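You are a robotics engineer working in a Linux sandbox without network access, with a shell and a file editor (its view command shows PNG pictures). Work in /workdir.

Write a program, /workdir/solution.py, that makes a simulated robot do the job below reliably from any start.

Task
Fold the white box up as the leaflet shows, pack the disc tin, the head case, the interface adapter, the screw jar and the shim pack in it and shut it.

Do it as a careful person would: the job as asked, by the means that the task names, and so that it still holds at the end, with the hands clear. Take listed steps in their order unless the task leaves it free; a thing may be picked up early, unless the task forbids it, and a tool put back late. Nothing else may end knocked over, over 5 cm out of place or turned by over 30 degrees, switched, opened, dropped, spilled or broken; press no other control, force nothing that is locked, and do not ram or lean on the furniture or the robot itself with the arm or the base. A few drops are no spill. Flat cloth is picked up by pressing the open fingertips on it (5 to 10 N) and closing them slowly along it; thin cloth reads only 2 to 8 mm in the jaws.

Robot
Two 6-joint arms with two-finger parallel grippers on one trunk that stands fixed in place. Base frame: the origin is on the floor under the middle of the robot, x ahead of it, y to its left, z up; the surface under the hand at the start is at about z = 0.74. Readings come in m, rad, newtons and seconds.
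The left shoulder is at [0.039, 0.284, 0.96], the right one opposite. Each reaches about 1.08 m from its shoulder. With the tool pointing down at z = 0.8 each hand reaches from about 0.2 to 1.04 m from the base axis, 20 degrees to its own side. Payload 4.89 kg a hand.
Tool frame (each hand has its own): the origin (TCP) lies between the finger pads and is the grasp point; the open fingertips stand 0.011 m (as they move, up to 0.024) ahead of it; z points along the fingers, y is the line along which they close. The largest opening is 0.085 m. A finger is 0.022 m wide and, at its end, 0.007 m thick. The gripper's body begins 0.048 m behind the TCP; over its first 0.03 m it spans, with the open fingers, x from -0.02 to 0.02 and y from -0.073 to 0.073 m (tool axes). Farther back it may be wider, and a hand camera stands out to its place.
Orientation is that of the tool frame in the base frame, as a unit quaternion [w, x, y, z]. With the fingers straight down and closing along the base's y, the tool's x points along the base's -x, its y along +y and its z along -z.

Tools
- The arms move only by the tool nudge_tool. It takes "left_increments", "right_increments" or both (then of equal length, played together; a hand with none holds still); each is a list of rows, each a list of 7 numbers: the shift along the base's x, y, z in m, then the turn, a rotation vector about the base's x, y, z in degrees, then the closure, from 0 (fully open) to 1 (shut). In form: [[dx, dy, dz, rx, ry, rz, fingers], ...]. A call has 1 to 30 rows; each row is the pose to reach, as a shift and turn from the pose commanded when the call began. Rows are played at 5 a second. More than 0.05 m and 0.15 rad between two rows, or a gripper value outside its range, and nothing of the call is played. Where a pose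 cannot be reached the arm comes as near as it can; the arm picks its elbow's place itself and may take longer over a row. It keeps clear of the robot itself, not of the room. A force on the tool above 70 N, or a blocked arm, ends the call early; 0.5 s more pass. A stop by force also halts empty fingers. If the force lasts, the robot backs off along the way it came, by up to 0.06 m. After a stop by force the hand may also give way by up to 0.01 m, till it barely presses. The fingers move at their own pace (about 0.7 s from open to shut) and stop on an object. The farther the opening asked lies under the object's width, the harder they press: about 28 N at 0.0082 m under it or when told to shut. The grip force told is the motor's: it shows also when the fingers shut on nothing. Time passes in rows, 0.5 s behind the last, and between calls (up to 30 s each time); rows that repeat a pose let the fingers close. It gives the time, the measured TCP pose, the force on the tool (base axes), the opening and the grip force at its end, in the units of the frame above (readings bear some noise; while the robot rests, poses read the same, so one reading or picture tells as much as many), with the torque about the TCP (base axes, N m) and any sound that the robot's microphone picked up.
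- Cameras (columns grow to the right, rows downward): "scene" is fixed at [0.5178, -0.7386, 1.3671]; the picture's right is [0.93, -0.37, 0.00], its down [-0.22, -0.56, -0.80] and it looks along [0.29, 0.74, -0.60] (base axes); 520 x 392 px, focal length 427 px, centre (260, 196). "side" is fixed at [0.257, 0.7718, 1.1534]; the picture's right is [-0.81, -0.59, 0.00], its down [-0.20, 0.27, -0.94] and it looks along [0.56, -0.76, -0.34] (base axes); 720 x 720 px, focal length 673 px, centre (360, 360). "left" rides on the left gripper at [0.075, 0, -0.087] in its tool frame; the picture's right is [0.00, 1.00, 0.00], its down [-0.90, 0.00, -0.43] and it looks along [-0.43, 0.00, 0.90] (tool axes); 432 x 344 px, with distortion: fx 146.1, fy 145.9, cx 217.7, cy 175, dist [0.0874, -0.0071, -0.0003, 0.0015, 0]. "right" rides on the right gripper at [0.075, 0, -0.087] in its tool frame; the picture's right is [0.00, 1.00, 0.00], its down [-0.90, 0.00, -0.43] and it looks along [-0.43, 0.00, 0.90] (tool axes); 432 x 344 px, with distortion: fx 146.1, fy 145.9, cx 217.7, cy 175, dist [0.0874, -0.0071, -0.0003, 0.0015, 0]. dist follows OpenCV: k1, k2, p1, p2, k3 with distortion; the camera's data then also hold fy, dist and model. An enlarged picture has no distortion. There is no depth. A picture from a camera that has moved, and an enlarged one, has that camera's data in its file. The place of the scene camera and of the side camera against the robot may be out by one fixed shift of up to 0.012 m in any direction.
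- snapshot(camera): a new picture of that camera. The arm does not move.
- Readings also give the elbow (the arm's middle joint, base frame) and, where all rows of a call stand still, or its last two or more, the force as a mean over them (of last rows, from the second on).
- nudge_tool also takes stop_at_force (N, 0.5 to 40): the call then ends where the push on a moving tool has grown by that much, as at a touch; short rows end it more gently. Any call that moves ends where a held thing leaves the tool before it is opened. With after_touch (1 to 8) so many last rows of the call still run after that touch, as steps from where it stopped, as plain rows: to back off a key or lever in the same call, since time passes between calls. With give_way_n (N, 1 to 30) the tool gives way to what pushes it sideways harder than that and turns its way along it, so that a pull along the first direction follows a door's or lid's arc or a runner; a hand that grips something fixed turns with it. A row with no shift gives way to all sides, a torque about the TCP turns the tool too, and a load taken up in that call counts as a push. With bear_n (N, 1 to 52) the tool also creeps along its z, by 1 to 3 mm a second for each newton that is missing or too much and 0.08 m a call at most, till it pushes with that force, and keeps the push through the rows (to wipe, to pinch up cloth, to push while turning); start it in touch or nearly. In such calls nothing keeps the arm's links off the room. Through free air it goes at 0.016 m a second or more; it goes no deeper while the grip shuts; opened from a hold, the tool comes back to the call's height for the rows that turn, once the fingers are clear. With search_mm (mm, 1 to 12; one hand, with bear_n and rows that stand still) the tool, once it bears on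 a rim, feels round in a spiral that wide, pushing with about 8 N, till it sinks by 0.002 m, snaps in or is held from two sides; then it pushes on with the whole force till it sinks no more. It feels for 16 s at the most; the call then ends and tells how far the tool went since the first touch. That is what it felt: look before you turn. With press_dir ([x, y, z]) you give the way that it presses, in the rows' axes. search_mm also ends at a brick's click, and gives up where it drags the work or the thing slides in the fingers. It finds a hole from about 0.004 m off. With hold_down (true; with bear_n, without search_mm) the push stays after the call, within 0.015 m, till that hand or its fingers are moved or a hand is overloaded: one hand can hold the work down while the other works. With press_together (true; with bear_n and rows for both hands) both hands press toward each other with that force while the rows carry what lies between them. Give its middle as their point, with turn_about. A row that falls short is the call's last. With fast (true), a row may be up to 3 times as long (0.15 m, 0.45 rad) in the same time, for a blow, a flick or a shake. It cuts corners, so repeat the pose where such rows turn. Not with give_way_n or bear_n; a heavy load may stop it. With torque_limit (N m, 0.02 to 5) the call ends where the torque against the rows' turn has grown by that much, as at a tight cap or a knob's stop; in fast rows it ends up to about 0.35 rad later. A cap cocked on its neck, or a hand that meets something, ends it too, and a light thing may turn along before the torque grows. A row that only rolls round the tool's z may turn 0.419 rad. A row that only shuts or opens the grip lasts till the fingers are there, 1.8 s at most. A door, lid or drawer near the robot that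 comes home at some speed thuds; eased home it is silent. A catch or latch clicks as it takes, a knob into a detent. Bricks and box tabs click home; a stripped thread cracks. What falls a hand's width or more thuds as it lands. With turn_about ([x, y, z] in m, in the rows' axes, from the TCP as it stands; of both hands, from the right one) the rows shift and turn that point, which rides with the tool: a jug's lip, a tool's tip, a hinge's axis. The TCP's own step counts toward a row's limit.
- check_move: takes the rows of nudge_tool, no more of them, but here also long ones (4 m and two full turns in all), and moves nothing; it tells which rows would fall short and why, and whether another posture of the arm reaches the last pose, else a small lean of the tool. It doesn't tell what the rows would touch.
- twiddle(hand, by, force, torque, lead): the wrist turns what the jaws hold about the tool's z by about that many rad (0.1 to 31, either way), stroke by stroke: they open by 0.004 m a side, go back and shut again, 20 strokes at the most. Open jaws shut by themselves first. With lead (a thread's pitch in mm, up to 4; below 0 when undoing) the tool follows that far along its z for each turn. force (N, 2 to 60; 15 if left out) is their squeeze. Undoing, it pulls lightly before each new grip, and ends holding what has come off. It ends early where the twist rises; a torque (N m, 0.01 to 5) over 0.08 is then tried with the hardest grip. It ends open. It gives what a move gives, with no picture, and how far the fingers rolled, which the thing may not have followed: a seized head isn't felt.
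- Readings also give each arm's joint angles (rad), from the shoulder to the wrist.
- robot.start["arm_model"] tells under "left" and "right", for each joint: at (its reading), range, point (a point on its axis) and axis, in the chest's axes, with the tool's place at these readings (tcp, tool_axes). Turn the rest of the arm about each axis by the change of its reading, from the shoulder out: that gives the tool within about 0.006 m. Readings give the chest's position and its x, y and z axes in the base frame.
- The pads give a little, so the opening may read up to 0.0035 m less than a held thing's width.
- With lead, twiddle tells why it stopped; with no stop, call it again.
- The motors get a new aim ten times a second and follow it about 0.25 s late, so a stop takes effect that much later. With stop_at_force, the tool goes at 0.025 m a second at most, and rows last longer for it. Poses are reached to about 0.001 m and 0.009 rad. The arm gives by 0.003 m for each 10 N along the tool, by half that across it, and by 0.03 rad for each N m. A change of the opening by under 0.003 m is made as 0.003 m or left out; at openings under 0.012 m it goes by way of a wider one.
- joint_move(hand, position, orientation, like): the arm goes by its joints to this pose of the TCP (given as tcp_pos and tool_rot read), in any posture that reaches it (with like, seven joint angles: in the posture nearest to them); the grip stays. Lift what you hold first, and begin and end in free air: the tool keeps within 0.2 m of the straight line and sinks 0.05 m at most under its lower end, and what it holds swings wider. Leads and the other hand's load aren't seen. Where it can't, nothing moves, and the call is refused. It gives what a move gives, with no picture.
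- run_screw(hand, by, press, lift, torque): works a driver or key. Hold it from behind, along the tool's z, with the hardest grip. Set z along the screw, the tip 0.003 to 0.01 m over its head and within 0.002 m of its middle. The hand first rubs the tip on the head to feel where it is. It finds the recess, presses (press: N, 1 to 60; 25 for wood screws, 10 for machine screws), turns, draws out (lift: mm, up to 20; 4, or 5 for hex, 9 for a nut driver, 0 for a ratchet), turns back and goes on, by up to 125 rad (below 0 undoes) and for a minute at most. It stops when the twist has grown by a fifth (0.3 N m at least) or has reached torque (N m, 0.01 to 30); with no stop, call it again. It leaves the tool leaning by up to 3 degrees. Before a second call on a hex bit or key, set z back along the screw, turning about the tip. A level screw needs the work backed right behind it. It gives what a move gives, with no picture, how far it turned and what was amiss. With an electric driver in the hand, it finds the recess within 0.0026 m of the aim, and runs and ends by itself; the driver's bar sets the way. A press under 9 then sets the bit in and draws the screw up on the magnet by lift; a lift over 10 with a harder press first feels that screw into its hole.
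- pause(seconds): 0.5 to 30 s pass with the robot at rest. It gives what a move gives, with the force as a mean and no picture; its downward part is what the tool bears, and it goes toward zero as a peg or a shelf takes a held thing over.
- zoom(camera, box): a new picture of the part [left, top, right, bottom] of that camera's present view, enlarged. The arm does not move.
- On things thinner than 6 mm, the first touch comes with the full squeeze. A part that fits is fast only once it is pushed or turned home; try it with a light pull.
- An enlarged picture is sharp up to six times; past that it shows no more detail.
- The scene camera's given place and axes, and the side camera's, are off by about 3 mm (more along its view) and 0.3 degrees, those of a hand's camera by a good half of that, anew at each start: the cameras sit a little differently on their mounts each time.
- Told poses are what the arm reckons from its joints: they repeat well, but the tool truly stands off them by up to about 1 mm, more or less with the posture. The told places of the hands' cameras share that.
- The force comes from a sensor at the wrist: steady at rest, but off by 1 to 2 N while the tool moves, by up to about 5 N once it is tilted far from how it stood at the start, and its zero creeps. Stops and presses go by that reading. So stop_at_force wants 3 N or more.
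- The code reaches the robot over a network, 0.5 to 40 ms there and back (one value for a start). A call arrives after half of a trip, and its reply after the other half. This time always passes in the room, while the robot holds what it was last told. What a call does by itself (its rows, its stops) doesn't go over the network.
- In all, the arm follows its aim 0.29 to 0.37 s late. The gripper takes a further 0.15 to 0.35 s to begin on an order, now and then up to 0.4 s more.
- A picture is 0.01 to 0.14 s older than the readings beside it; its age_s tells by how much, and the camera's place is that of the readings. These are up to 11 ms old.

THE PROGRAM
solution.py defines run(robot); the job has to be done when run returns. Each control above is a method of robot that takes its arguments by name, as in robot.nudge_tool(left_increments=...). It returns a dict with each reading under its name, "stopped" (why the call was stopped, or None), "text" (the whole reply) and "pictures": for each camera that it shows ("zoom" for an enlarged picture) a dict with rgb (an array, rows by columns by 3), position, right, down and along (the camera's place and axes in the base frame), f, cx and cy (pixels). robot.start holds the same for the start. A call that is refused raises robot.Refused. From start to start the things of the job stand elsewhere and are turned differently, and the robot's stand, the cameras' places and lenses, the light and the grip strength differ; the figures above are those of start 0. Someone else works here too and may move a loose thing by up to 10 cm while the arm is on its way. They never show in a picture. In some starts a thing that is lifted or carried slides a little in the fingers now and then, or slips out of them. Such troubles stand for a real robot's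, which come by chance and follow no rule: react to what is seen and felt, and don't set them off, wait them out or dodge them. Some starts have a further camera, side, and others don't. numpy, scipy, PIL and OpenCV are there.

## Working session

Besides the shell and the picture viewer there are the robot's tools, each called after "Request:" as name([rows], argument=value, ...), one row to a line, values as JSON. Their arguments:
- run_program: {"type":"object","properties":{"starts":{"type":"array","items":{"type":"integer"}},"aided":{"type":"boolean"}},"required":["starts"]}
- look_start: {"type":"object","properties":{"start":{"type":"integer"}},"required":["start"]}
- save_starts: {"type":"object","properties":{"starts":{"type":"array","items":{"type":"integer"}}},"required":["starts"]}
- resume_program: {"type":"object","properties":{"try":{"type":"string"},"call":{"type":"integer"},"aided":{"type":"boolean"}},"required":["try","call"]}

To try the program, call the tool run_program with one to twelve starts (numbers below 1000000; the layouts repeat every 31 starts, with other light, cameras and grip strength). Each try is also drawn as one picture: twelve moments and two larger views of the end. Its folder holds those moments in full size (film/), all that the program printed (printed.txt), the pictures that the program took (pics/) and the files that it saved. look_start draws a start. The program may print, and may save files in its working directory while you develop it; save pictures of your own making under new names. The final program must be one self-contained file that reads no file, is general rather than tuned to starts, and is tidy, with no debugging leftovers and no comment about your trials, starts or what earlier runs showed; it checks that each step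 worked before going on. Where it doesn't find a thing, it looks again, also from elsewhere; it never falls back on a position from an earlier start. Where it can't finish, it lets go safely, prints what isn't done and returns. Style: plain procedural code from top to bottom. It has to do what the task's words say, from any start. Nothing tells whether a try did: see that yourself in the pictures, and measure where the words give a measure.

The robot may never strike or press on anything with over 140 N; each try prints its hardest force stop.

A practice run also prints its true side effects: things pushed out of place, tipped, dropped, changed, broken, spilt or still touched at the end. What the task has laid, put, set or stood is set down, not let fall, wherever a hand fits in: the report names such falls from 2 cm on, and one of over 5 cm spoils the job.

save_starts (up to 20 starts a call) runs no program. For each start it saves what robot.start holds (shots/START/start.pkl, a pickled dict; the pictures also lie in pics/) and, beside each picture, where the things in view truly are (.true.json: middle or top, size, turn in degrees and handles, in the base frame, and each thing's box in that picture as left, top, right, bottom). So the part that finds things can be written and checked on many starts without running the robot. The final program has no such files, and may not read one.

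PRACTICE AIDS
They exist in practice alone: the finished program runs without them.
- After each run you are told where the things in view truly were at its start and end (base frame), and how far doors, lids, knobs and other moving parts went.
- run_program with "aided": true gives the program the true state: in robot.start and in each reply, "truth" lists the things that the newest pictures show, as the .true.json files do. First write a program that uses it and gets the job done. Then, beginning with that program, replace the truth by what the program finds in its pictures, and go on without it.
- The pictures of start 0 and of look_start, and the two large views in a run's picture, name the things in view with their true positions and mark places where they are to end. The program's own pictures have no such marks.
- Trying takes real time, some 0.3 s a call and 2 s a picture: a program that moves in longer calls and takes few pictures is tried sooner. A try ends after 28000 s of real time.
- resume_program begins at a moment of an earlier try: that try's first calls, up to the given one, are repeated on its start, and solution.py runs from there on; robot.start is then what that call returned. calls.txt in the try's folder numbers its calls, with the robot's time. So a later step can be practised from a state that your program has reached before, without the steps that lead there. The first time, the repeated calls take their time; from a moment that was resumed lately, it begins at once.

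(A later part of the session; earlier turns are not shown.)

View /workdir/ends68.png

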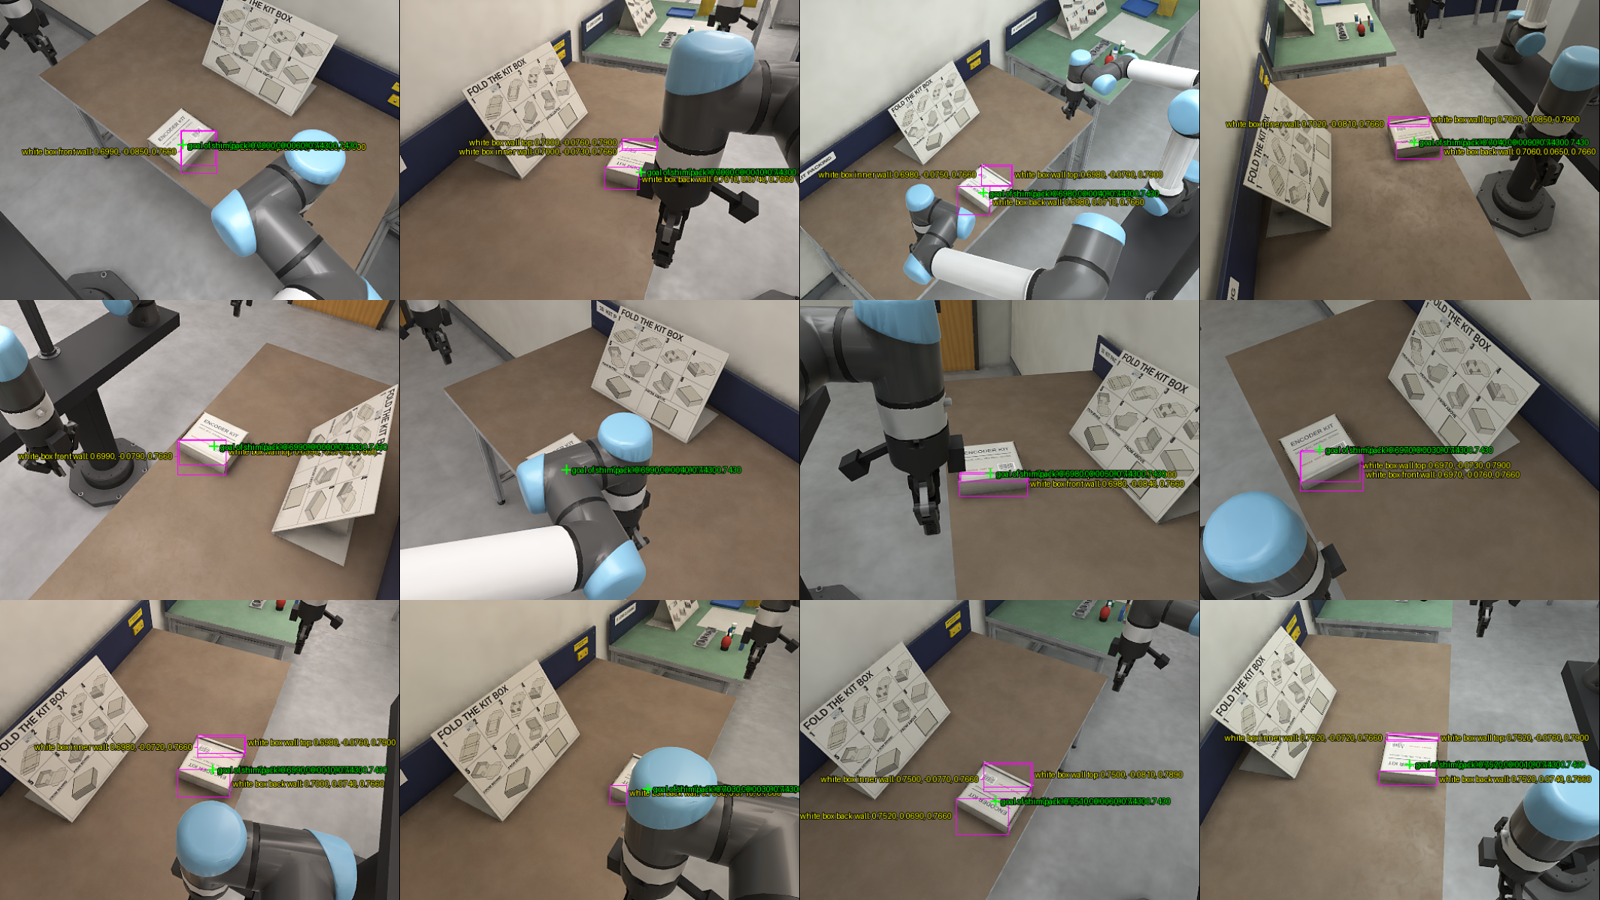

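```bash
cd /workdir && cat runs/065_start10852/printed.txt; ls runs/065_start10852/pics | head -40; cat sheet62.py; cat src/b_vision.py
```

```text
Stopped: the blank and the five parts were not all found. Not done: fold the box, pack the disc tin, pack the head case, pack the interface adapter, pack the screw jar, pack the shim pack, shut the box.
000_left.json
000_left.png
000_right.json
000_right.png
000_scene.json
000_scene.png
000_side.json
000_side.png
003_right.json
003_right.png
004_zoom.json
004_zoom.png
006_zoom.json
006_zoom.png
008_left.json
008_left.png
009_zoom.json
009_zoom.png
010_zoom.json
010_zoom.png
013_right.json
013_right.png
014_zoom.json
014_zoom.png
015_zoom.json
015_zoom.png
018_left.json
018_left.png
019_zoom.json
019_zoom.png
020_zoom.json
020_zoom.png
023_right.json
023_right.png
024_zoom.json
024_zoom.png
025_zoom.json
025_zoom.png
028_left.json
028_left.png
import sys
from PIL import Image, ImageDraw
d=sys.argv[1]; names=sys.argv[3:]
W=400;H=320;n=len(names);c=4;r=(n+c-1)//c
S=Image.new('RGB',(W*c,H*r))
for i,nm in enumerate(names):
    im=Image.open(f'{d}/pics/{nm}.png').convert('RGB'); im.thumbnail((W,H))
    ImageDraw.Draw(im).text((3,3),nm,fill=(255,255,0))
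    S.paste(im,((i%c)*W,(i//c)*H))
S.save(sys.argv[2])


# ---------------------------------------------------------------- pictures

def as_view(hand, data):
    """A picture of a hand's camera: its colours, and the camera's data in the work frame."""
    rgb = np.asarray(data['rgb'], np.float32)
    logs = np.log(cv2.GaussianBlur(rgb, (0, 0), 1.0) + 8)
    light = (rgb.mean(2) / 255) ** 2.2
    view = SimpleNamespace(
        side=side(hand), tool=pose(hand)[1], size=np.array(rgb.shape[1::-1]),
        planes=np.dstack([logs[..., 0] - logs[..., 1], logs[..., 2] - logs[..., 1], light]),
        told_place=1000 * S.mirror * data['position'] - BENCH_TOP,
        told_axes=S.mirror * [data['right'], data['down'], data['along']],
        focal=np.array([data['f'], data.get('fy', data['f'])]), centre=np.array([data['cx'], data['cy']]),
        dist=data.get('dist', np.zeros(5)))
    apply_mount(view)
    return view


def apply_mount(view):
    """Correct a view's camera by what is known of its shift (mm) and twist (mrad) on the hand."""
    shift, twist = S.mount[view.side].reshape(2, 3) @ view.tool.T
    view.place = view.told_place + shift
    view.axes = view.told_axes @ Rotation.from_rotvec(twist / 1000).as_matrix().T


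def project(view, P):
    d = (P - view.place) @ view.axes.T
    x, y = d[..., 0] / np.maximum(d[..., 2], 1), d[..., 1] / np.maximum(d[..., 2], 1)
    k1, k2, p1, p2, _ = view.dist
    r2 = np.minimum(x * x + y * y, 6)
    k = 1 + k1 * r2 + k2 * r2 ** 2
    return view.centre + view.focal * np.stack([x * k + 2 * p1 * x * y + p2 * (r2 + 2 * x * x),
                                                y * k + 2 * p2 * x * y + p1 * (r2 + 2 * y * y)], -1)


def sample(view, P):
    """Redness, blueness (both against the bench's) and brightness at points; NaN where they are out of sight."""
    pixels = project(view, P).reshape(-1, P.shape[-2], 2).astype(np.float32) - 0.5
    values = cv2.remap(view.planes, pixels[..., 0], pixels[..., 1], cv2.INTER_LINEAR,
                       borderValue=(np.nan,) * 3).reshape(P.shape)
    ray = (P - view.place) @ view.tool
    values[ray[..., 0] < -0.55 * ray[..., 2]] = np.nan
    return values - [*S.bench_colour[view.side], 0]


def look(hand, spots, radius):
    """Enlarged pictures of the squares around some spots."""
    wait(0.5)
    whole = as_view(hand, S.robot.snapshot(camera=side(hand))['pictures'][side(hand)])
    views = []
    for spot in spots:
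        pixels = project(whole, spot + radius * np.array([X + Y, X - Y, Y - X, -X - Y]))
        low, high = np.clip(pixels.min(0), 0, whole.size), np.clip(pixels.max(0), 0, whole.size)
        if min(high - low) > 16:
            reply = S.robot.zoom(camera=side(hand), box=[int(v) for v in (*low, *high)])
            views.append(as_view(hand, reply['pictures']['zoom']))
    return views


def grid(x0, x1, y0, y1, cell, z):
    xs, ys = np.meshgrid(np.arange(x0, x1, cell), np.arange(y0, y1, cell), indexing='ij')
    return np.dstack([xs, ys, np.full(xs.shape, z)]).astype(float)


def is_bench(colours):
    return np.hypot(colours[..., 0], colours[..., 1]) < 0.085


def is_grey(colours):
    return np.hypot(colours[..., 0] + 0.13, colours[..., 1] - 0.135) < 0.095


def disc(radius):
    return cv2.getStructuringElement(cv2.MORPH_ELLIPSE, (2 * int(radius) + 1,) * 2)


def clearance(taken, cell):
    """Each cell's distance from the nearest taken one."""
    return cell * cv2.distanceTransform((~taken).astype(np.uint8), cv2.DIST_L2, 5)


def trace(view, points, normals, reach):
    """Where something pale ends near each point, along its normal. Returns which were found, and where."""
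    offsets = np.arange(-reach - 2, reach + 2.01, 0.25)
    across = np.cross(normals, UP)[:, None, None] * np.linspace(-2, 2, 5)[:, None, None]
    colours = sample(view, points[:, None, None] + across + normals[:, None, None] * offsets[:, None]).mean(1)
    light = np.nan_to_num(colours[..., 2], nan=1)
    inner, outer = light[:, :-16], light[:, 16:]
    drop = np.where(is_grey(colours[:, :-16]) & (outer > 0.05 * inner), light[:, 5:-11] - light[:, 11:-5], 0)
    best = drop.argmax(1)
    rows = np.arange(len(points))
    near_best = abs(np.arange(drop.shape[1]) - best[:, None]) < 9
    weights = np.maximum(drop - 0.5 * drop.max(1, keepdims=True), 0) * near_best
    edge = (weights @ offsets[8:-8]) / (weights.sum(1) + 1e-9)
    found = (np.isfinite(colours).all((1, 2)) & (outer[rows, best] < 0.75 * inner[rows, best])
             & (drop[rows, best] > 0.1 * inner[rows, best]) & (abs(edge) < reach - 0.7))
    return found, points + normals * edge[:, None]


# ---------------------------------------------------------------- finding the box

# The outline of the flat blank and some edges of the box, in the box frame; each stands for its mirror image, too.
HALF_BLANK = np.array([(0, -177), (30, -177), (31, -180), (64, -180), (65, -177), (81.5, -177), (84, -132.5),
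                       (123, -132.5), (132.7, -114), (134.7, -75), (134.7, 75), (132.7, 108), (123, 128), (82, 130),
                       (98, 140), (122, 176), (122, 246), (82, 261), (77, 267), (65, 307.5), (0, 307.5)])
BLANK = np.vstack([HALF_BLANK, HALF_BLANK[-2:0:-1] * [-1, 1]])
FRONT_EDGES = [((3, -177), (25, -177)), ((35, -180.3), (60, -180.3)), ((81.4, -173), (83.5, -137))]
SIDE_EDGES = [((94, -133.2), (119, -133.2)), ((132.7, -110), (132.7, -80)), ((134.7, -70), (134.7, 70)),
              ((132.7, 80), (132.7, 104))]
LID_EDGES = [((122, 180), (122, 242)), ((116, 247.6), (88, 258.6)), ((75.5, 272), (66.7, 303)),
             ((60, 307.5), (3, 307.5))]
OPEN_RIM = [((3, -77.7), (82, -77.7)), ((84.5, -62), (84.5, 30))]
SHUT_RIM = [((3, -77.7), (82, -77.7)), ((82.4, -62), (82.4, 66)), ((82, 77.5), (3, 77.5))]


def edge_points(edges):
    """Points and outward normals along straight edges of the box and along their mirror images."""
    points, normals = [], []
    for a, b in np.array(edges, float):
        along = np.linspace(a, b, int(np.linalg.norm(b - a) / 6) + 2)
        for flip in (np.array([1, 1]), np.array([-1, 1])):
            points += [(*(flip * p), 0) for p in along]
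            normals += [(*(flip * unit([b[1] - a[1], a[0] - b[0]])), 0)] * len(along)
    return np.array(points), np.array(normals)


def edge_errors(change, sightings):
    """How far the sighted edges lie off the box's, after a change of the box's place and of the two mounts."""
    box, errors = S.box + change[:3], []
    for view, where, points, normals in sightings:
        shift, twist = (change[3:9] if view.side == 'left' else change[9:]).reshape(2, 3) @ view.tool.T
        place, ray = view.place + shift, where - view.place
        ray = ray + np.cross(twist / 1000, ray)
        where = place + ray * (where[:, 2:] - place[2]) / ray[:, 2:]
        errors.append((((where - [box[0], box[1], 0]) @ turn(UP, box[2]) - points) * normals).sum(1))
    return np.concatenate(errors)


def fit_box(views, edges, reach=10, height=3, calibrate=False, slack=1.5):
    """Correct the box's place by level edges at a height. Returns whether enough of them were seen and fit.

    Views from several poses of both hands can correct the cameras' mounts as well.
    """
    points, normals = edge_points(edges)
    free = 15 if calibrate else 3
    for width in (reach, 7, 5):
        sightings = []
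        for view in views:
            apply_mount(view)
            P, N = S.origin + points @ S.axes.T, normals @ S.axes.T
            P[:, 2] = height - 3 * (((view.place - P) * N).sum(1) > 0)
            found, where = trace(view, P, N, width)
            sightings.append((view, where[found], points[found], normals[found]))
        if sum(len(sighting[1]) for sighting in sightings) < 25:
            return False
        mounts = np.r_[S.mount['left'], S.mount['right']]

        def cost(q):
            change = np.r_[q, np.zeros(15 - free)]
            errors = edge_errors(change, sightings)
            return np.r_[0.25 * errors / np.sqrt(1 + abs(errors) / 0.5), 0.02 * q[:3], 0.45 * (mounts + change[3:])]

        change = np.r_[least_squares(cost, np.zeros(free), ftol=1e-4).x, np.zeros(15 - free)]
        good = abs(edge_errors(change, sightings)) < slack
        S.fit = edge_errors(change, sightings), sightings  #D
        set_box(*(S.box + change[:3]))
        S.mount = dict(zip(('left', 'right'), (mounts + change[3:]).reshape(2, 6)))
    support = abs(np.concatenate([sighting[3] for sighting in sightings])[good]).sum(0)
    return good.mean() > 0.6 and min(support[:2]) > 8


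# ---------------------------------------------------------------- surveying the bench

CELL = 4
MAP = grid(500, 1200, -640, 640, CELL, 0)


def map_index(P):
    cells = np.round((np.asarray(P)[..., :2] - MAP[0, 0, :2]) / CELL).astype(int)
    return tuple(np.moveaxis(np.clip(cells, 0, np.array(MAP.shape[:2]) - 1), -1, 0))


def footprint(outline):
    """The map's cells inside an outline that is given in the work frame."""
    corners = np.round((outline[:, :2] - MAP[0, 0, :2]) / CELL)[:, ::-1].astype(np.int32)
    return cv2.fillPoly(np.zeros(MAP.shape[:2], np.uint8), [corners], 1) > 0


def blank_outline(box):
    return box[:2] + BLANK @ turn(UP, box[2])[:2, :2].T


def learn_bench_colour(views):
    """The bench is the brownest thing that covers much of the view."""
    for name in {view.side for view in views}:
        S.bench_colour[name] = np.zeros(2)
        colours = np.array([sample(view, MAP[30:110, 40:-40]) for view in views if view.side == name]).reshape(-1, 3)
        colours = colours[np.isfinite(colours[:, 0]), :2]
        brown = colours[:, 0] - colours[:, 1]
        S.bench_colour[name] = np.median(colours[abs(brown - np.percentile(brown, 75)) < 0.08], 0)


def bench_edge(views):
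    """The bench's near edge as the line x = slope * y + offset."""
    strip, points = grid(480, 720, -480, 480, 2, 0)[:, ::5], []
    for view in views:
        colours = sample(view, strip)
        inside = cv2.blur(is_bench(colours).astype(np.float32), (1, 6))
        outside = cv2.blur((colours[..., 1] - colours[..., 0] > 0.13).astype(np.float32), (1, 6))
        step = inside[6:] + outside[:-6]
        points += [strip[row + 3, column, :2] - [1, 0] for column, row in enumerate(step.argmax(0))
                   if step[row, column] > 1.6 and inside[:row, column].max(initial=0) < 0.6]
    if len(points) < 20:
        return None
    x, y = np.transpose(points)
    near = abs(x - np.median(x)) < 25
    for limit in (10, 5, 3):
        line = np.polyfit(y[near], x[near], 1)
        near = abs(x - np.polyval(line, y)) < limit
    return line


def match_blank(pale):
    """The place and turn at which the blank's outline fits a map of pale (1) and brown (-1) cells best."""
    best, size = (-np.inf,), 86
    padded = np.pad(pale.astype(np.float32), size)
    for yaw in range(-180, 180, 2):
        corners = np.round(size + blank_outline(np.array([0, 0, yaw])) / CELL)[:, ::-1].astype(np.int32)
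        inside = cv2.fillPoly(np.zeros((2 * size + 1,) * 2, np.float32), [corners], 1)
        scores = cv2.matchTemplate(padded, inside - 2 * (cv2.dilate(inside, disc(4)) - inside), cv2.TM_CCORR)
        cell = np.unravel_index(scores.argmax(), scores.shape)
        best = max(best, (scores[cell], *MAP[cell][:2], yaw))
    return best[1:]


def map_bench(views):
    """Find the bench's edge, the blank and the free bench in the views. Returns whether it did."""
    learn_bench_colour(views)
    colours = np.array([sample(view, MAP) for view in views])
    bench, grey = is_bench(colours).any(0), is_grey(colours).any(0)
    S.edge = bench_edge(views)
    if S.edge is None:
        return False
    set_box(*match_blank((1.0 * grey - bench) * (MAP[..., 0] > np.polyval(S.edge, MAP[..., 1]))))
    if not fit_box(views, FRONT_EDGES + SIDE_EDGES + LID_EDGES, 14, calibrate=True):
        return False
    S.edge = bench_edge(views)
    bench |= clearance(footprint(blank_outline(S.box)), CELL) < 8
    bench &= MAP[..., 0] > np.polyval(S.edge, MAP[..., 1])
    S.bench = cv2.morphologyEx(bench.astype(np.uint8), cv2.MORPH_CLOSE, disc(1)) > 0
    return True


# ---------------------------------------------------------------- finding the parts

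def face(sizes, level, colour=None, fill=0):
    """How a part shows from one side.

    sizes: length, width and height as it lies flat, and as it shows when it has fallen on its side; level: the middle
    height of what shows; colour: a test on redness, blueness and brightness, or None for a grey disc; fill: how well
    it must fill its shape, to tell it from shadows and labels.
    """
    return SimpleNamespace(sizes=sizes, level=level, colour=colour, fill=fill)


def part(name, place, tilt, grip, *faces):
    """A part of the kit.

    place and tilt: where it goes in the box and how far the tool leans there, to clear the lid and the front wall;
    grip: whether the jaws close along (0) or across (90) it there; faces: its top, and its underside if that differs.
    """
    return SimpleNamespace(name=name, place=place, tilt=tilt, grip=grip, faces=faces, size=faces[0].sizes[0],
                           dropped=False)


def green(r, b, _):
    return (r < -0.35) & (b < 0.05) & (b > r)


def red(r, b, _):
    return (r > 0.22) & (b > -0.15) & (b < 0.02 + 0.45 * r)


def blue(r, b, _):
    return (r < -0.15) & (b > 0.31)


def pink(r, b, _):
    return (r > 0.08) & (b > 0.13) & (b > 0.55 * r)


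def black_or_pink(r, b, light):
    return (np.hypot(r + 0.13, b - 0.135) < 0.11) & (light < 0.075) | pink(r, b, light)


PARTS = [
    part('disc tin', (-36, -24), 15, 0, face([(53, 53, 17)], 17, fill=0.58)),
    part('head case', (38, -30), 15, 0, face([(48, 36, 18), (48, 18, 36)], 15, pink),
         face([(47, 35, 18), (48, 18, 36)], 9, black_or_pink, fill=0.7)),
    part('interface adapter', (48, 26), 25, 90, face([(46, 32, 16), (46, 16, 32)], 8, blue)),
    part('screw jar', (-48, 27), 25, 0, face([(32, 32, 21), (32, 8, 32)], 17, green),
         face([(30, 30, 21)], 21, fill=0.78)),
    part('shim pack', (0, 26), 25, 90, face([(42, 24, 16), (42, 16, 24)], 8, red)),
]


def is_round(thing):
    return thing.size[0] == thing.size[1]


def has_fallen(thing):
    return thing.size != thing.faces[0].sizes[0]


def coloured_blobs(shown, sizes, view, cells, colours):
    """Blobs of a face's colour and about its size, as (misfit, x, y, yaw, size). A slanting view stretches them."""
    mask = cv2.morphologyEx(shown.colour(*np.moveaxis(colours, -1, 0)).astype(np.uint8), cv2.MORPH_OPEN, disc(1))
    hidden = clearance(np.isnan(colours[..., 0]), 1) < 3
    blobs = []
    for contour in cv2.findContours(cv2.morphologyEx(mask, cv2.MORPH_CLOSE, disc(8)), cv2.RETR_EXTERNAL,
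                                    cv2.CHAIN_APPROX_NONE)[0]:
        columns, rows = contour[:, 0].T
        (x, y), sides, yaw = cv2.minAreaRect(cells[rows, columns, :2].astype(np.float32))
        if hidden[rows, columns].any() or cv2.contourArea(contour) < shown.fill * np.prod(sides):
            continue
        sight = (view.place[:2] - [x, y]) @ turn(UP, yaw)[:2, :2] / view.place[2]
        slope = np.hypot(*sight)
        along, across = sides - 2 * (sizes[0][2] - shown.level) * abs(sight)
        for size in sizes:
            excess = np.sort(sides)[::-1] + 1 - size[:2]
            if excess.min() > -7 and excess.max() < 7 + max(16, size[2]) * slope:
                blobs.append((abs(excess).sum() + 10 * slope, x, y, yaw + 90 * (across > along), size))
    return blobs


def ring(inner, outer):
    """A filter that takes the mean between two radii."""
    radii = np.hypot(*np.mgrid[-40:41, -40:41])
    cells = (radii >= inner) & (radii <= outer)
    return cells / cells.sum()


def grey_discs(shown, sizes, view, cells, colours):
    """Grey discs of a face's size, as (misfit, x, y, yaw, size). On the white card only their shadow sets them off."""
    radius = sizes[0][0] / 2
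    scores = cv2.filter2D(is_grey(colours).astype(np.float32), -1, ring(0, radius - 4))
    if cells[0, 0, 2] > shown.level:
        light = np.log(np.nan_to_num(colours[..., 2], nan=0.1) + 0.02)
        scores *= 0.2 + 0.67 * cv2.filter2D(light, -1, ring(radius - 4, radius - 1) - ring(radius + 1, radius + 4))
    else:
        scores -= cv2.filter2D(np.where(is_bench(colours), 0, np.float32(1)), -1, ring(radius + 4.5, radius + 10))
    cell = np.unravel_index(scores.argmax(), scores.shape)
    if scores[cell] < shown.fill:
        return []
    centre = cells[cell]
    normals = np.array([heading(azimuth) for azimuth in range(0, 360, 10)])
    for _ in range(2):
        found, where = trace(view, centre + radius * normals, normals, 7)
        found &= (normals @ (view.place - centre) < 0.1 * view.place[2])
        if found.sum() < 10:
            return []
        centre = np.r_[least_squares(lambda c: np.hypot(*(where[found, :2] - c).T) - radius, centre[:2],
                                     loss='soft_l1', f_scale=0.5).x, centre[2]]
    errors = abs(np.hypot(*(where[found] - centre)[:, :2].T) - radius)
    return [(20 * (1 - scores[cell]), *centre[:2], 0, sizes[0])] if np.median(errors) < 1.8 else []


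def best_blob(thing, faces, areas, accept=lambda blob: True):
    """The x, y and yaw of the blob that fits best, or None. Notes which way up the part lies.

    Each area is a view and the cells of the surface in it on which the part may lie.
    """
    for shown in faces:
        finder, blobs = coloured_blobs if shown.colour else grey_discs, []
        for view, surface in areas:
            cells = surface + shown.level * UP
            blobs += filter(accept, finder(shown, shown.sizes[:1 + thing.dropped], view, cells, sample(view, cells)))
        if blobs:
            _, *where, thing.size = min(blobs)
            return np.array(where)
    return None


def find_on_bench(thing, views):
    areas, bench = [], clearance(S.bench, CELL)
    for view in views:
        corners = (np.array([[0, 0], [1, 0], [0, 1], [1, 1]]) * view.size - view.centre) / view.focal
        rays = np.c_[corners, np.ones(4)] @ view.axes
        ends = view.place[:2] + rays[:, :2] * view.place[2] / np.maximum(-rays[:, 2:], 0.3)
        low, high = np.maximum(ends.min(0), MAP[0, 0, :2]), np.minimum(ends.max(0), MAP[-1, -1, :2])
        if min(high - low) > 40:
            areas.append((view, grid(low[0], high[0], low[1], high[1], 1, 0)))
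    return best_blob(thing, thing.faces[:1 + thing.dropped], areas,
                     lambda blob: bench[map_index(blob[1:3])] < 45 and abs(blob[2]) < MAP[-1, -1, 1] - 40)


def find_in_box(thing, views):
    floor = S.origin + grid(-88, 89, -72, 77, 1, 3) @ S.axes.T
    return best_blob(thing, thing.faces[:1 + has_fallen(thing)], [(view, floor) for view in views])


def shows_brown(views, start, end, reach):
    """Whether a cut edge of the card, or the bench, shows within reach of most of a line in the box frame."""
    line = np.linspace(start, end, 15)
    across = np.arange(-reach, reach + 0.1, 0.5)[:, None] * unit(np.cross(line[-1] - line[0], UP))
    colours = np.array([sample(view, S.origin + (line[:, None] + across) @ S.axes.T) for view in views])
    log('   brown?',start,np.percentile(np.nan_to_num(colours[..., 0] - colours[..., 1], nan=-1).max((0,2)),[20,40,80]).round(2).tolist())  #D
    return (colours[..., 0] - colours[..., 1] > -0.09).any((0, 2)).mean() > 0.6
```

```bash
cd /workdir && cat src/c_parts.py
```

```text
# ---------------------------------------------------------------- what is where

def survey_views(spread):
    views = []
    for tilt, x in ((5, 700), (24, 980)):
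        R = turn(Y, -tilt) @ DOWN
        play({hand: flight(hand, np.array([670, spread * hand, 475]) - R @ LENS, R, OPEN, 260) for hand in (F, B)})
        for hand in (F, B):
            views += look(hand, [np.array([x, y * hand, 0]) for y in (130, 430)], 190)
    return views


def note_parts(views, things):
    """Note where some parts lie on the bench. Returns whether all of them were seen."""
    for thing in things:
        S.parts[thing.name] = find_on_bench(thing, views)
        log('   found',thing.name,S.parts[thing.name],T.get(thing.name,{}).get('centre'),T.get(thing.name,{}).get('yaw'))  #D
    return all(S.parts[thing.name] is not None for thing in things)


def survey_bench():
    """Find the flat blank and all parts; mirror the work frame if the blank's front faces the left hand."""
    views = []
    for spread in (210, 340, 170, 420):
        views += survey_views(spread)
        if not map_bench(views):
            views = []
        elif abs((S.box[2] + 180) % 360 - 180) > 90:
            S.mirror, views = S.mirror * [1, -1, 1], []
            S.mount = {name: np.zeros(6) for name in S.mount}
        elif note_parts(views, PARTS):
            log('survey',S.box,np.round(true_box()) if T else '',S.edge)  #D
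            return
    raise Failed('the blank and the five parts were not all found')


def search_part(thing):
    """Look over the whole bench for a part that is no longer where it was seen. Returns whether it was found."""
    found = any(note_parts(survey_views(spread), [thing]) for spread in (210, 340, 420))
    park(F, B)
    return found


def in_box(thing):
    where = S.parts[thing.name]
    return S.folded and where is not None and (abs((where[:2] - S.box[:2]) @ S.axes[:2, :2]) < [86, 76]).all()


def room(p, R, width, taking=None):
    """The gap that the gripper keeps at a pose from the leaflet, the folded box and the parts that it is not taking."""
    half, tip = width / 2, tip_length(width)
    outline = [(x, y, z) for x in (-11, 11) for y, z in ((half, tip), (half + 13, tip - 6), (half + 29, tip - 49))]
    outline += [(-20, 73, -66), (20, 73, -66), (100, 20, -86), (100, 20, -126), (-58, 20, -83), (-58, 20, -126)]
    P = p + np.vstack([outline, np.multiply(outline, [1, -1, 1])]) @ R.T
    gaps = [S.from_leaflet[map_index(P - 0.4 * P[:, 2:] * X)].min() - CELL]
    for thing in PARTS:
        where, low = S.parts[thing.name], P[P[:, 2] < 26]
        if thing is not taking and where is not None and len(low):
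            local = abs((low[:, :2] - where[:2]) @ turn(UP, where[2])[:2, :2])
            gaps.append((np.hypot(*local.T) - thing.size[0] / 2 if is_round(thing)
                         else (local - np.divide(thing.size[:2], 2)).max(1)).min())
    if S.folded:
        Q = (P - S.origin) @ S.axes
        if in_box(taking):
            gaps.append(np.maximum(([85, 70] - abs(Q[:, :2])).min(1), Q[:, 2] - 46).min())
        else:
            gaps.append((abs(Q - [0, 14, 0]) - [88, 92, 52]).max(1).min())
        gaps.append((abs(Q - [0, 75, 118]) - [122, 37, 66]).max(1).min())
    return min(gaps)


# ---------------------------------------------------------------- picking and placing

LOW = 38  # height at which a part is carried


def grasp_pose(thing, grasp, x, y, floor, azimuth=None, tilt=None):
    """The pose that holds a part which stands at x, y on a floor, with the fingertips just above that floor."""
    azimuth = grasp.azimuth if azimuth is None else azimuth
    R = lean(azimuth, grasp.tilt if tilt is None else tilt)
    level, slope = 0.7 * min(thing.size[2], 21), np.radians(abs(grasp.tilt))
    ahead = tip_length(grasp.width) - (level - 5.5 - 11 * np.sin(slope)) / np.cos(slope)
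    return np.array([x, y, floor + level]) + grasp.short * heading(azimuth) - ahead * R[:, 2], R


def nearer_hand(thing):
    return B if S.parts[thing.name][1] > (S.box[1] + 20 if S.folded else 0) and not in_box(thing) else F


def plan_grasp(thing, to_pack):
    """The best way to take a part, or None. To pack it, the tilt and the side of the grip are given.

    A part at the end of the arm's reach is taken short of its middle, by a share of its length.
    """
    x, y, yaw = S.parts[thing.name]
    hand, inside, options = nearer_hand(thing), in_box(thing), []
    home = np.degrees(np.arctan2(SHOULDER[hand][1] - y, SHOULDER[hand][0] - x)) % 360
    if is_round(thing):
        ways = [(home + off, thing.size[0], 0, 0) for off in range(-80, 81, 20)]
    else:
        ways = [(yaw + grip + 90 + flip + skew, thing.size[grip // 90], abs(skew), grip != thing.grip)
                for grip in ([thing.grip] if to_pack or has_fallen(thing) else (0, 90)) for flip in (0, 180)
                for skew in ((0,) if to_pack else (0, -12, 12, -24, 24))]
    stances = [(tilt, 0) for tilt in (0, 10, 25, 33, 40, -15, -25, -35)] + [(46, 0.2 if is_round(thing) else 0.3)]
    for azimuth, width, skew, awkward in ways:
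        off = abs((azimuth - home + 180) % 360 - 180)
        for tilt, share in ([(thing.tilt, 0)] if to_pack else stances):
            grasp = SimpleNamespace(hand=hand, azimuth=azimuth % 360, tilt=tilt, width=width, floor=3 * inside,
                                    wide=min(OPEN, width + (9 if inside else 16) + 0.6 * skew + 5 * awkward),
                                    short=share * (sum(thing.size[:2]) - width))
            p, R = grasp_pose(thing, grasp, x, y, grasp.floor)
            gap = min(room(p - back * R[:, 2], R, grasp.wide, thing) for back in (0, 40, 80, 120))
            if off < 100 and gap > (0 if inside else 2) and reachable(hand, p, R, 0.995 if share else 0.985):
                cost = 0.1 * off + abs(tilt - 10) + 3 * skew + 25 * awkward + 500 * share - 2 * min(gap, 12)
                options.append((cost, len(options), grasp))
    return min(options)[2] if options else None


def holds(grasp):
    return 11 < opening(grasp.hand) < grasp.width + 9


def take(thing, grasp):
    """Close the jaws on a part and lift it a little. Returns whether it came up; if not, the hand backs off."""
    hand = grasp.hand
    p, R = grasp_pose(thing, grasp, *S.parts[thing.name][:2], grasp.floor)
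    play({hand: [(p - 32 * R[:, 2], R, None)]}, step=25)
    if not play({hand: [(p, R, None)]}, step=5, stop_at_force=7):
        play({hand: [jaws(SHUT)] * 2})
        show('gripped '+thing.name,hand)  #D
        if holds(grasp) and not play({hand: [(p + LOW * UP, R, None)]}, step=12, carrying=True) and holds(grasp):
            return True
    show('missed '+thing.name,hand)  #D
    thing.dropped = True
    play({hand: [jaws(grasp.wide)] * 2 + [(p - 70 * R[:, 2], R, None)]}, step=25)
    return False


def look_down_on(thing):
    """Look at a part from as straight above as the arm can, to see which way up it lies. Returns whether it showed."""
    hand, (x, y, _) = nearer_hand(thing), S.parts[thing.name]
    for tilt in range(0, 41, 2):
        R = turn(Y, -tilt) @ DOWN
        p = np.array([x, y, 0]) - R @ (LENS + [0, 0, 320])
        if joints(hand, p, R)[1] < 0.95:
            break
    park(-hand)
    play({hand: flight(hand, p, R, OPEN)})
    where = find_on_bench(thing, look(hand, [np.array([x, y, 10])], 100))
    log('   down',thing.name,tilt,where,thing.size,T.get(thing.name,{}).get('centre'),T.get(thing.name,{}).get('yaw'))  #D
    if where is not None:
        S.parts[thing.name] = where
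    return where is not None


def find_again(thing):
    """Find a part that is no longer where it was seen, or that may have fallen over."""
    if S.parts[thing.name] is None or not look_down_on(thing):
        require(search_part(thing), f'the {thing.name} was not found')
        if thing.dropped:
            look_down_on(thing)


def still_there(thing, grasp):
    """Take a last look from the pose before the grasp, and correct the grasp. Returns whether it can be made."""
    expected = S.parts[thing.name]
    if not note_parts(look(grasp.hand, [np.r_[expected[:2], 10]], 80), [thing]):
        return False
    change = S.parts[thing.name] - expected
    turned = 0 if is_round(thing) else (change[2] + 90) % 180 - 90
    grasp.azimuth += turned
    return np.hypot(*change[:2]) < 8 and abs(turned) < 8


def pick(thing, to_pack):
    """Take a part from the bench. Returns the grasp, or None if there is no way."""
    for _ in range(8):
        if thing.dropped or S.parts[thing.name] is None:
            find_again(thing)
        grasp = plan_grasp(thing, to_pack)
        if grasp is None:
            return None
        p, R = grasp_pose(thing, grasp, *S.parts[thing.name][:2], 0)
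        park(-grasp.hand)
        play({grasp.hand: flight(grasp.hand, p - 120 * R[:, 2], R, grasp.wide)})
        if (has_fallen(thing) or still_there(thing, grasp)) and take(thing, grasp):
            return grasp
    raise Failed(f'the {thing.name} could not be picked up')


def carry(thing, grasp, route, azimuth):
    """Take a held part low along a route of (x, y, height, tilt), turning it on the first leg.

    Returns whether it got there.
    """
    x, y, _ = S.parts[thing.name]
    start = np.array([min(x, 890), y, LOW + grasp.floor, grasp.tilt])
    points = [(start, grasp.azimuth), ((start + route[0]) / 2, (grasp.azimuth + azimuth) / 2)]
    points += [(P, azimuth) for P in route]
    path = [(*grasp_pose(thing, grasp, *P[:3], angle, P[3]), None) for P, angle in points]
    return not play({grasp.hand: path}, step=25, carrying=True)


def set_down(thing, grasp):
    """Lower the part till it stands, let go and lift the hand. Returns whether it was held to the end."""
    hand, p = grasp.hand, pose(grasp.hand)[0]
    p[2] = grasp_pose(thing, grasp, 0, 0, 0)[0][2]
    for height, step, touch in ((12, 8, 7), (-2, 2.5, 4)):
        if holds(grasp):
            play({hand: [(p + height * UP, None, None)]}, step, carrying=True, stop_at_force=touch)
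    show('lowered %.1f'%(pose(hand)[0][2] - p[2]),hand)  #D
    held = holds(grasp)
    thing.dropped |= not held
    play({hand: [jaws(max(opening(hand), grasp.width) + 9)] * 2 + [(p + 75 * UP, None, None)]}, step=20)
    return held


def parking_spot(hand):
    """A free spot on the hand's side of the bench, away from the folding."""
    lacks = [50 - clearance(~S.bench, CELL), 58 - S.from_work, -hand * MAP[..., 1]]
    lacks += [92 - np.linalg.norm(MAP[..., :2] - where[:2], axis=2) for where in S.parts.values() if where is not None]
    cost = np.linalg.norm(MAP - [760, 340 * hand, 0], axis=2) + 30 * np.maximum(lacks, 0).sum(0)
    return MAP[np.unravel_index(cost.argmin(), cost.shape)]


def set_aside(thing):
    """Move a part to a spot where it is out of the way and easy to reach."""
    grasp = pick(thing, to_pack=False)
    if grasp is None:
        raise Failed(f'the {thing.name} cannot be reached')
    x, y, _ = parking_spot(grasp.hand)
    arrived = carry(thing, grasp, [(x, y, LOW, grasp.tilt)], 180)
    placed = set_down(thing, grasp) and arrived
    S.parts[thing.name] = np.array([x, y, S.parts[thing.name][2] + 180 - grasp.azimuth]) if placed else None


# ---------------------------------------------------------------- bringing the blank to the bench's edge

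def work_place():
    """Where the box is folded: its near side hangs over the bench's edge, so that a finger gets under it."""
    return np.array([S.edge[1] + 58, 0, -np.degrees(np.arctan(S.edge[0]))])


def carry_path():
    offset = work_place() - S.box
    count = int(max(np.hypot(*offset[:2]) / 12, abs(offset[2]) / 3)) + 2
    return np.linspace(S.box, work_place(), count)[1:]


def map_work_area():
    """Mark what the blank and the hands will sweep over, and how far each cell is from the leaflet."""
    swept = footprint(np.array([(500, -195), (1200, -135), (1200, 255), (830, 255), (790, 330), (500, 330)]))
    for box in [S.box, *carry_path()]:
        ends = np.array([(-60, -205), (60, -205), (60, 332), (-60, 332)]) @ turn(UP, box[2])[:2, :2].T
        swept |= footprint(blank_outline(box)) | footprint(box[:2] + ends)
    S.from_work = clearance(swept, CELL)
    bulky = (clearance(S.bench, CELL) > 42) & (MAP[..., 0] > 850)
    S.from_leaflet = clearance((clearance(bulky, CELL) < 62) & ~S.bench, CELL)


def parts_in_the_way():
    return [thing for thing in PARTS if S.from_work[map_index(S.parts[thing.name])] < 38]


def clamp_pose(hand, width, tilt, gap, z):
    """Open fingertips at the blank's end, `gap` beyond it."""
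    end = 307.5 if hand == B else -180.3 if width > 60 else -177
    return at([0, end + hand * gap, z], lean(-90 * hand, tilt), (6, 0, tip_length(width) + 1), width)


def choose_clamp(hand):
    """The widest, most upright clamp that stays in reach, on the bench and clear of the leaflet."""
    options = []
    for width, tilt in ((OPEN, 0), (OPEN, 12), (40, 0), (40, 12), (40, 24)):
        goal = clamp_pose(hand, width, tilt, 10, 0)
        on_bench = goal[0][0] - abs(goal[1][0, 1]) * width / 2 > np.polyval(S.edge, goal[0][1]) + 8
        options.append((reachable(hand, *goal[:2]), min(room(*goal), 3), on_bench, -len(options), width, tilt))
    return max(options)[-2:]


def carry_blank():
    """Hold the blank lightly between the fingertips of both hands, end to end, and slide it to the work place."""
    clamp = {hand: choose_clamp(hand) for hand in (F, B)}
    log('clamp',clamp)  #D
    play({hand: flight(hand, *clamp_pose(hand, *clamp[hand], 10, 110), height=120) for hand in (F, B)})
    expected = S.box
    views = look(F, [spot(0, -110, 0)], 140) + look(B, [spot(0, 230, 0)], 140)
    if not fit_box(views, FRONT_EDGES + SIDE_EDGES + LID_EDGES, slack=3) or abs(S.box - expected).max() > 6:
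        log('blank moved',expected,S.box)  #D
        return
    play({hand: [clamp_pose(hand, *clamp[hand], 10, 7)] for hand in (F, B)}, step=25)
    level = {}
    for hand in (F, B):
        goal = clamp_pose(hand, *clamp[hand], 10, -2)
        play({hand: [goal]}, step=1, stop_at_force=3)
        level[hand] = np.clip(pose(hand)[0][2] - goal[0][2] - 1.3, -1, 1.5)
    gap = 5
    play({hand: [clamp_pose(hand, *clamp[hand], gap, level[hand])] for hand in (F, B)}, step=3)
    idle = force(B)[1] - force(F)[1]
    show('down %.1f %.1f'%(level[F],level[B]),F,B)  #D
    while force(B)[1] - force(F)[1] - idle < 7 and gap > -6:
        gap -= 1
        play({hand: [clamp_pose(hand, *clamp[hand], gap, level[hand])] for hand in (F, B)})
    show('clamped %d'%gap,F,B)  #D
    if gap > -6:
        paths = {F: [], B: []}
        for box in carry_path():
            set_box(*box)
            for hand in paths:
                paths[hand].append(clamp_pose(hand, *clamp[hand], gap, level[hand]))
        play(paths)
        show('carried',F,B)  #D
    for z in (1, 2, 90):
        play({hand: [clamp_pose(hand, *clamp[hand], 10, z)] for hand in (F, B)}, step=30)
        show('released',F,B)  #D


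def prepare():
    """Clear the work area and bring the blank there."""
    for _ in range(8):
        survey_bench()
        map_work_area()
        in_the_way = parts_in_the_way()
        if not in_the_way and (abs(work_place() - S.box) < [4.5, 20, 2]).all():
            return
        for thing in in_the_way:
            set_aside(thing)
        if not in_the_way:
            carry_blank()
    raise Failed('the blank could not be brought to the edge of the bench')
```

```bash
cd /workdir && python3 sheet62.py runs/065_start10852 o1.png 000_left 000_right 000_scene 000_side 008_left 009_zoom 010_zoom 004_zoom 018_left 019_zoom 020_zoom 014_zoom; cat off.py; cat src/e_main.py; cat runs/065_start10852/pics/008_left.json
```

```text
"""offline views from a run's pics folder"""
import json, glob, os, importlib.util, sys
import numpy as np
from PIL import Image
from scipy.spatial.transform import Rotation
def load(path='solution.py'):
    sp=importlib.util.spec_from_file_location('sol',path); m=importlib.util.module_from_spec(sp); sp.loader.exec_module(m); return m
def reset(m,mirror=1):
    S=m.S; S.mirror=np.array([1,mirror,1.]); S.folded=False; S.parts={}
    S.mount={n:np.zeros(6) for n in('left','right')}; S.bench_colour={n:np.zeros(2) for n in S.mount}; m.set_box(0,0,0)
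def listing(d):
    out=[];side=None
    for f in sorted(glob.glob(d+'/pics/*.png')):
        b=os.path.basename(f)[:-4]; n,k=b.split('_')
        if k in('left','right'): side=k
        if k=='zoom': out.append((int(n),side,f))
    return out
def view(m,side,f):
    S=m.S; j=json.load(open(f[:-4]+'.json')); j={k:(np.array(v) if isinstance(v,list) else v) for k,v in j.items()}
    j['rgb']=np.array(Image.open(f).convert('RGB'))
    C=np.array([j['right'],j['down'],j['along']]).T
    Ct=np.array([[0,1,0],[-0.9028,0,-0.4301],[-0.4301,0,0.9028]]).T
    R=Rotation.from_matrix(C@Ct.T); x,y,z,w=R.as_quat()
    S.reply={side+'_tool_rot':[w,x,y,z],side+'_tcp_pos':j['position']-R.as_matrix()@m.LENS/1000}
    hand=int((1 if side=='left' else -1)*S.mirror[1])
    return m.as_view(hand,j)


# ---------------------------------------------------------------- packing

def put_in_box(thing, grasp):
    """Bring a held part low over the bench and the box's wall to its place. Returns whether it was set down there."""
    (x, y), tilt = thing.place, grasp.tilt
    inward = [(x, min(y, 0), 67, tilt), (x, y, 56, tilt)]
    if grasp.floor:
        route = [(x, y, LOW + grasp.floor, tilt)]
    elif grasp.hand == F:
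        x0 = np.clip((pose(F)[0] - S.origin) @ S.axes[:, 0], 60, 180)
        route = [(x0, -190, LOW, tilt), (x + 40, -130, 67, tilt)] + inward
    else:
        route = [(197, 260, LOW, tilt), (197, 40, LOW, 10), (160, -20, 70, 12), (90, -20, 70, min(tilt, 20))] + inward
    arrived = carry(thing, grasp, [(*spot(*P[:3]), P[3]) for P in route], S.box[2] + 270)
    placed = set_down(thing, grasp) and arrived
    play({grasp.hand: [shifted(grasp.hand, 50 * UP - max(0, y + 40) * Y)]})
    return placed


def pick_in_box(thing):
    """Take up a part that fell into the box. Returns the grasp, or None if the jaws cannot get at it."""
    grasp = plan_grasp(thing, to_pack=True)
    if grasp is None:
        return None
    p, R = grasp_pose(thing, grasp, *S.parts[thing.name][:2], grasp.floor)
    play({F: flight(F, p - 120 * R[:, 2], R, grasp.wide)})
    return grasp if take(thing, grasp) else None


def pack(thing):
    """Put a part in the box and see that it lies there."""
    for _ in range(6):
        inside = in_box(thing)
        grasp = pick_in_box(thing) if inside else pick(thing, to_pack=True)
        if grasp is None and not inside:
            set_aside(thing)
            continue
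        finished = grasp is None or put_in_box(thing, grasp)
        S.parts[thing.name] = find_in_box(thing, look_into_box())
        log('   in box',thing.name,S.parts[thing.name],T.get(thing.name,{}).get('centre'),T.get(thing.name,{}).get('yaw'))  #D
        if S.parts[thing.name] is None and not search_part(thing):
            print(f'The {thing.name} shows neither in the box nor on the bench; it may not be packed.')
            return
        if finished and in_box(thing):
            return
    require(in_box(thing), f'the {thing.name} could not be packed')


# ---------------------------------------------------------------- leaflet step 8: shutting

def lid_lag():
    """How far the lid's upper edge shows behind the place where it should rest."""
    park(B)
    play({F: flight(F, *at((-10, -25, 320), DOWN, LENS))})
    top = on_lid(*LID_REST, 144.5)
    cells = grid(0, 50, -65, 50, 1, 0)
    views = require(look(F, [spot(25, *top[1:])], 70), 'the lid is out of sight')
    pale = is_grey(sample(views[0], S.origin + (top + cells) @ S.axes.T)).mean(0) > 0.5
    show('lag %d'%cells[0, pale, 1].max(initial=-65))  #D
    return cells[0, pale, 1].max(initial=-65)


def tuck_wings(lag):
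    """Pinch both wings in by their edges and lower the lid till they are caught inside the side walls."""
    def way(hand, lid, x, inward, lift=0):
        early = np.interp(lid, [100, 130], [1, 0])
        R = turn(Y, hand * (15 - 6 * early)) @ turn(X, 25 if hand == F else -10) @ DOWN
        P = on_lid(LID_REST[0] + 0.72 * (lid - 100), lid, 90, inward + 3 * hand * early, hand * x)
        return at(P + 0.68 * lag * early * Y + lift * UP, R, upper_tip(R), SHUT)

    def both(*steps, step=45):
        play({hand: [way(hand, *point) for point in steps] for hand in (F, B)}, step)

    play({F: flight(F, *at([-150, -60, 200], lean(-135, 20), width=SHUT)),
          B: flight(B, *at([150, 70, 220], DOWN, width=SHUT), height=250)})
    both((100, 130, 23, 60), (100, 130, 23), (100, 116, 23))
    both((100, 110, 24), (100, 104, 27), (100, 98, 30), (100, 92, 32), (100, 86, 32), (100, 81.5, 32), step=6)
    show('wings pinched',F,B)  #D
    both(*[(lid, 81.5, np.interp(lid, [100, 150], [32, 28])) for lid in (106, 112, 118, 124, 130)], step=12)
    show('wings seated',F,B)  #D
    both((130, 95, 30), (130, 105, 30, 70), step=12)
    show('wings left',F,B)  #D


def press_lid():
    """Push the lid shut from behind, low down, with F's open jaws as a stop outside the front wall."""
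    stop, tips = lean(-90, 32), (-11, 0, tip_length(68))

    def way(wall, lid, along=38):
        return pushing(on_lid(wall, lid, along, -1.5), lean(90, np.interp(lid, [124, 180], [40, 22])), back(lid + 90))

    def on_top(lid):
        return at(on_lid(90, lid, 125, -3), lean(90, 22))

    p, R, _ = way(65, 124)
    play({F: flight(F, *at([0, -110, 130], stop, width=68)) + [at([0, -96, 25], stop, tips)],
          B: flight(B, p + [0, 40, 40], R, SHUT) + [(p + [0, 15, 10], R, None)]})
    play({F: [at([0, -78.5, 25], stop, tips)]}, step=8)
    for angles in ((65, 124), (68, 126), (71, 128), (75, 132), (80, 137), (84, 143), (87, 149), (90, 156)):
        play({B: [way(*angles)]}, step=5)
        show('push',B)  #D
    play({B: [shifted(B, 25 * UP), on_top(146)], F: [shifted(F, 50 * UP - 30 * Y), shifted(F, 80 * UP - 60 * Y, SHUT)]})
    if tuck_flap(lambda lid: on_top(lid - 1)):
        play({B: [on_top(lid) for lid in range(168, 181, 3)]}, step=8, stop_at_force=20)
        show('pressed',B)  #D
        play({B: [jaws(None)] * 6}, bear_n=8, press_dir=[0, 0, -1])
        show('borne',B)  #D
    play({B: [shifted(B, 100 * UP)]})


def is_shut():
    """Whether the lid lies within the box's rim: the side walls' cut edges show beside it and the bench behind it."""
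    park(F)
    views = relocate(B, 0, SHUT_RIM, 50)
    return (views and shows_brown(views, (10, 85, 49.5), (60, 85, 49.5), 1)
            and all(shows_brown(views, (85.5 * sx, -62, 49.5), (85.5 * sx, -30, 49.5), 3.5) for sx in (-1, 1)))


def slide_onto_bench():
    """Push the shut box from its overhanging side till all of it stands on the bench."""
    R = lean(180, 30)
    tips = (-11, 0, tip_length(OPEN))
    play({B: flight(B, *at([-110, 0, 25], R, tips, OPEN))})
    goal = at([-32, 0, 20], R, tips)
    for limit in (12, 16, 20):
        if not play({B: [goal]}, step=6, stop_at_force=limit):
            break
    show('slid',B)  #D
    set_box(*spot(max(0, 56 - np.linalg.norm(goal[0] - pose(B)[0])), 0, 0)[:2], S.box[2])
    play({B: [shifted(B, -20 * X), shifted(B, 120 * UP - 40 * X)]})


def shut_box():
    S.tag='shut'  #D
    for _ in range(6):
        if lid_lag() > -25:
            look_into_box()
            tuck_wings(lid_lag())
        else:
            press_lid()
            if is_shut():
                break
    else:
        raise Failed('the lid did not shut')
    S.hide=()  #D
    slide_onto_bench()
    require(is_shut(), 'the lid did not stay shut')


# ---------------------------------------------------------------- the job

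def withdraw():
    """Open the jaws and take both hands away."""
    try:
        play({hand: [jaws(max(opening(hand) + 12, 20))] * 2 + [shifted(hand, 60 * UP)] for hand in (F, B)}, step=20)
        park(F, B)
    except S.robot.Refused as trouble:
        print(f'The hands could not be taken away: {trouble}.')


def run(robot):
    S.robot, S.reply, S.mirror, S.clicks, S.folded = robot, robot.start, np.ones(3), 0, False
    S.width = {name: OPEN for name in ('left', 'right')}
    S.mount = {name: np.zeros(6) for name in S.width}
    S.bench_colour = {name: np.zeros(2) for name in S.width}
    S.parts = {}
    set_box(0, 0, 0)
    todo = ['fold the box'] + [f'pack the {thing.name}' for thing in PARTS] + ['shut the box']
    S.robot=Spy(robot); S.tag='survey'  #D
    try:
        fold_box()
        todo.pop(0)
        S.tag='pack'  #D
        for thing in PARTS:
            pack(thing)
            todo.pop(0)
        shut_box()
    except (Failed, robot.Refused) as trouble:
        print(f'Stopped: {trouble}. Not done: {", ".join(todo)}.')
        log('FAILED',trouble)  #D
    finally:
        withdraw()
        show('end'); dump()  #D
{"position": [0.6696, 0.2107, 1.2152], "right": [-0.0004, 1.0, 0.0024], "down": [0.8612, -0.0009, 0.5082], "along": [0.5082, 0.0022, -0.8612], "f": 146.1, "cx": 217.7, "cy": 175.0, "fy": 145.9, "dist": [0.0874, -0.0071, -0.0003, 0.0015, 0], "model": "radial", "age_s": 0.028}
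```

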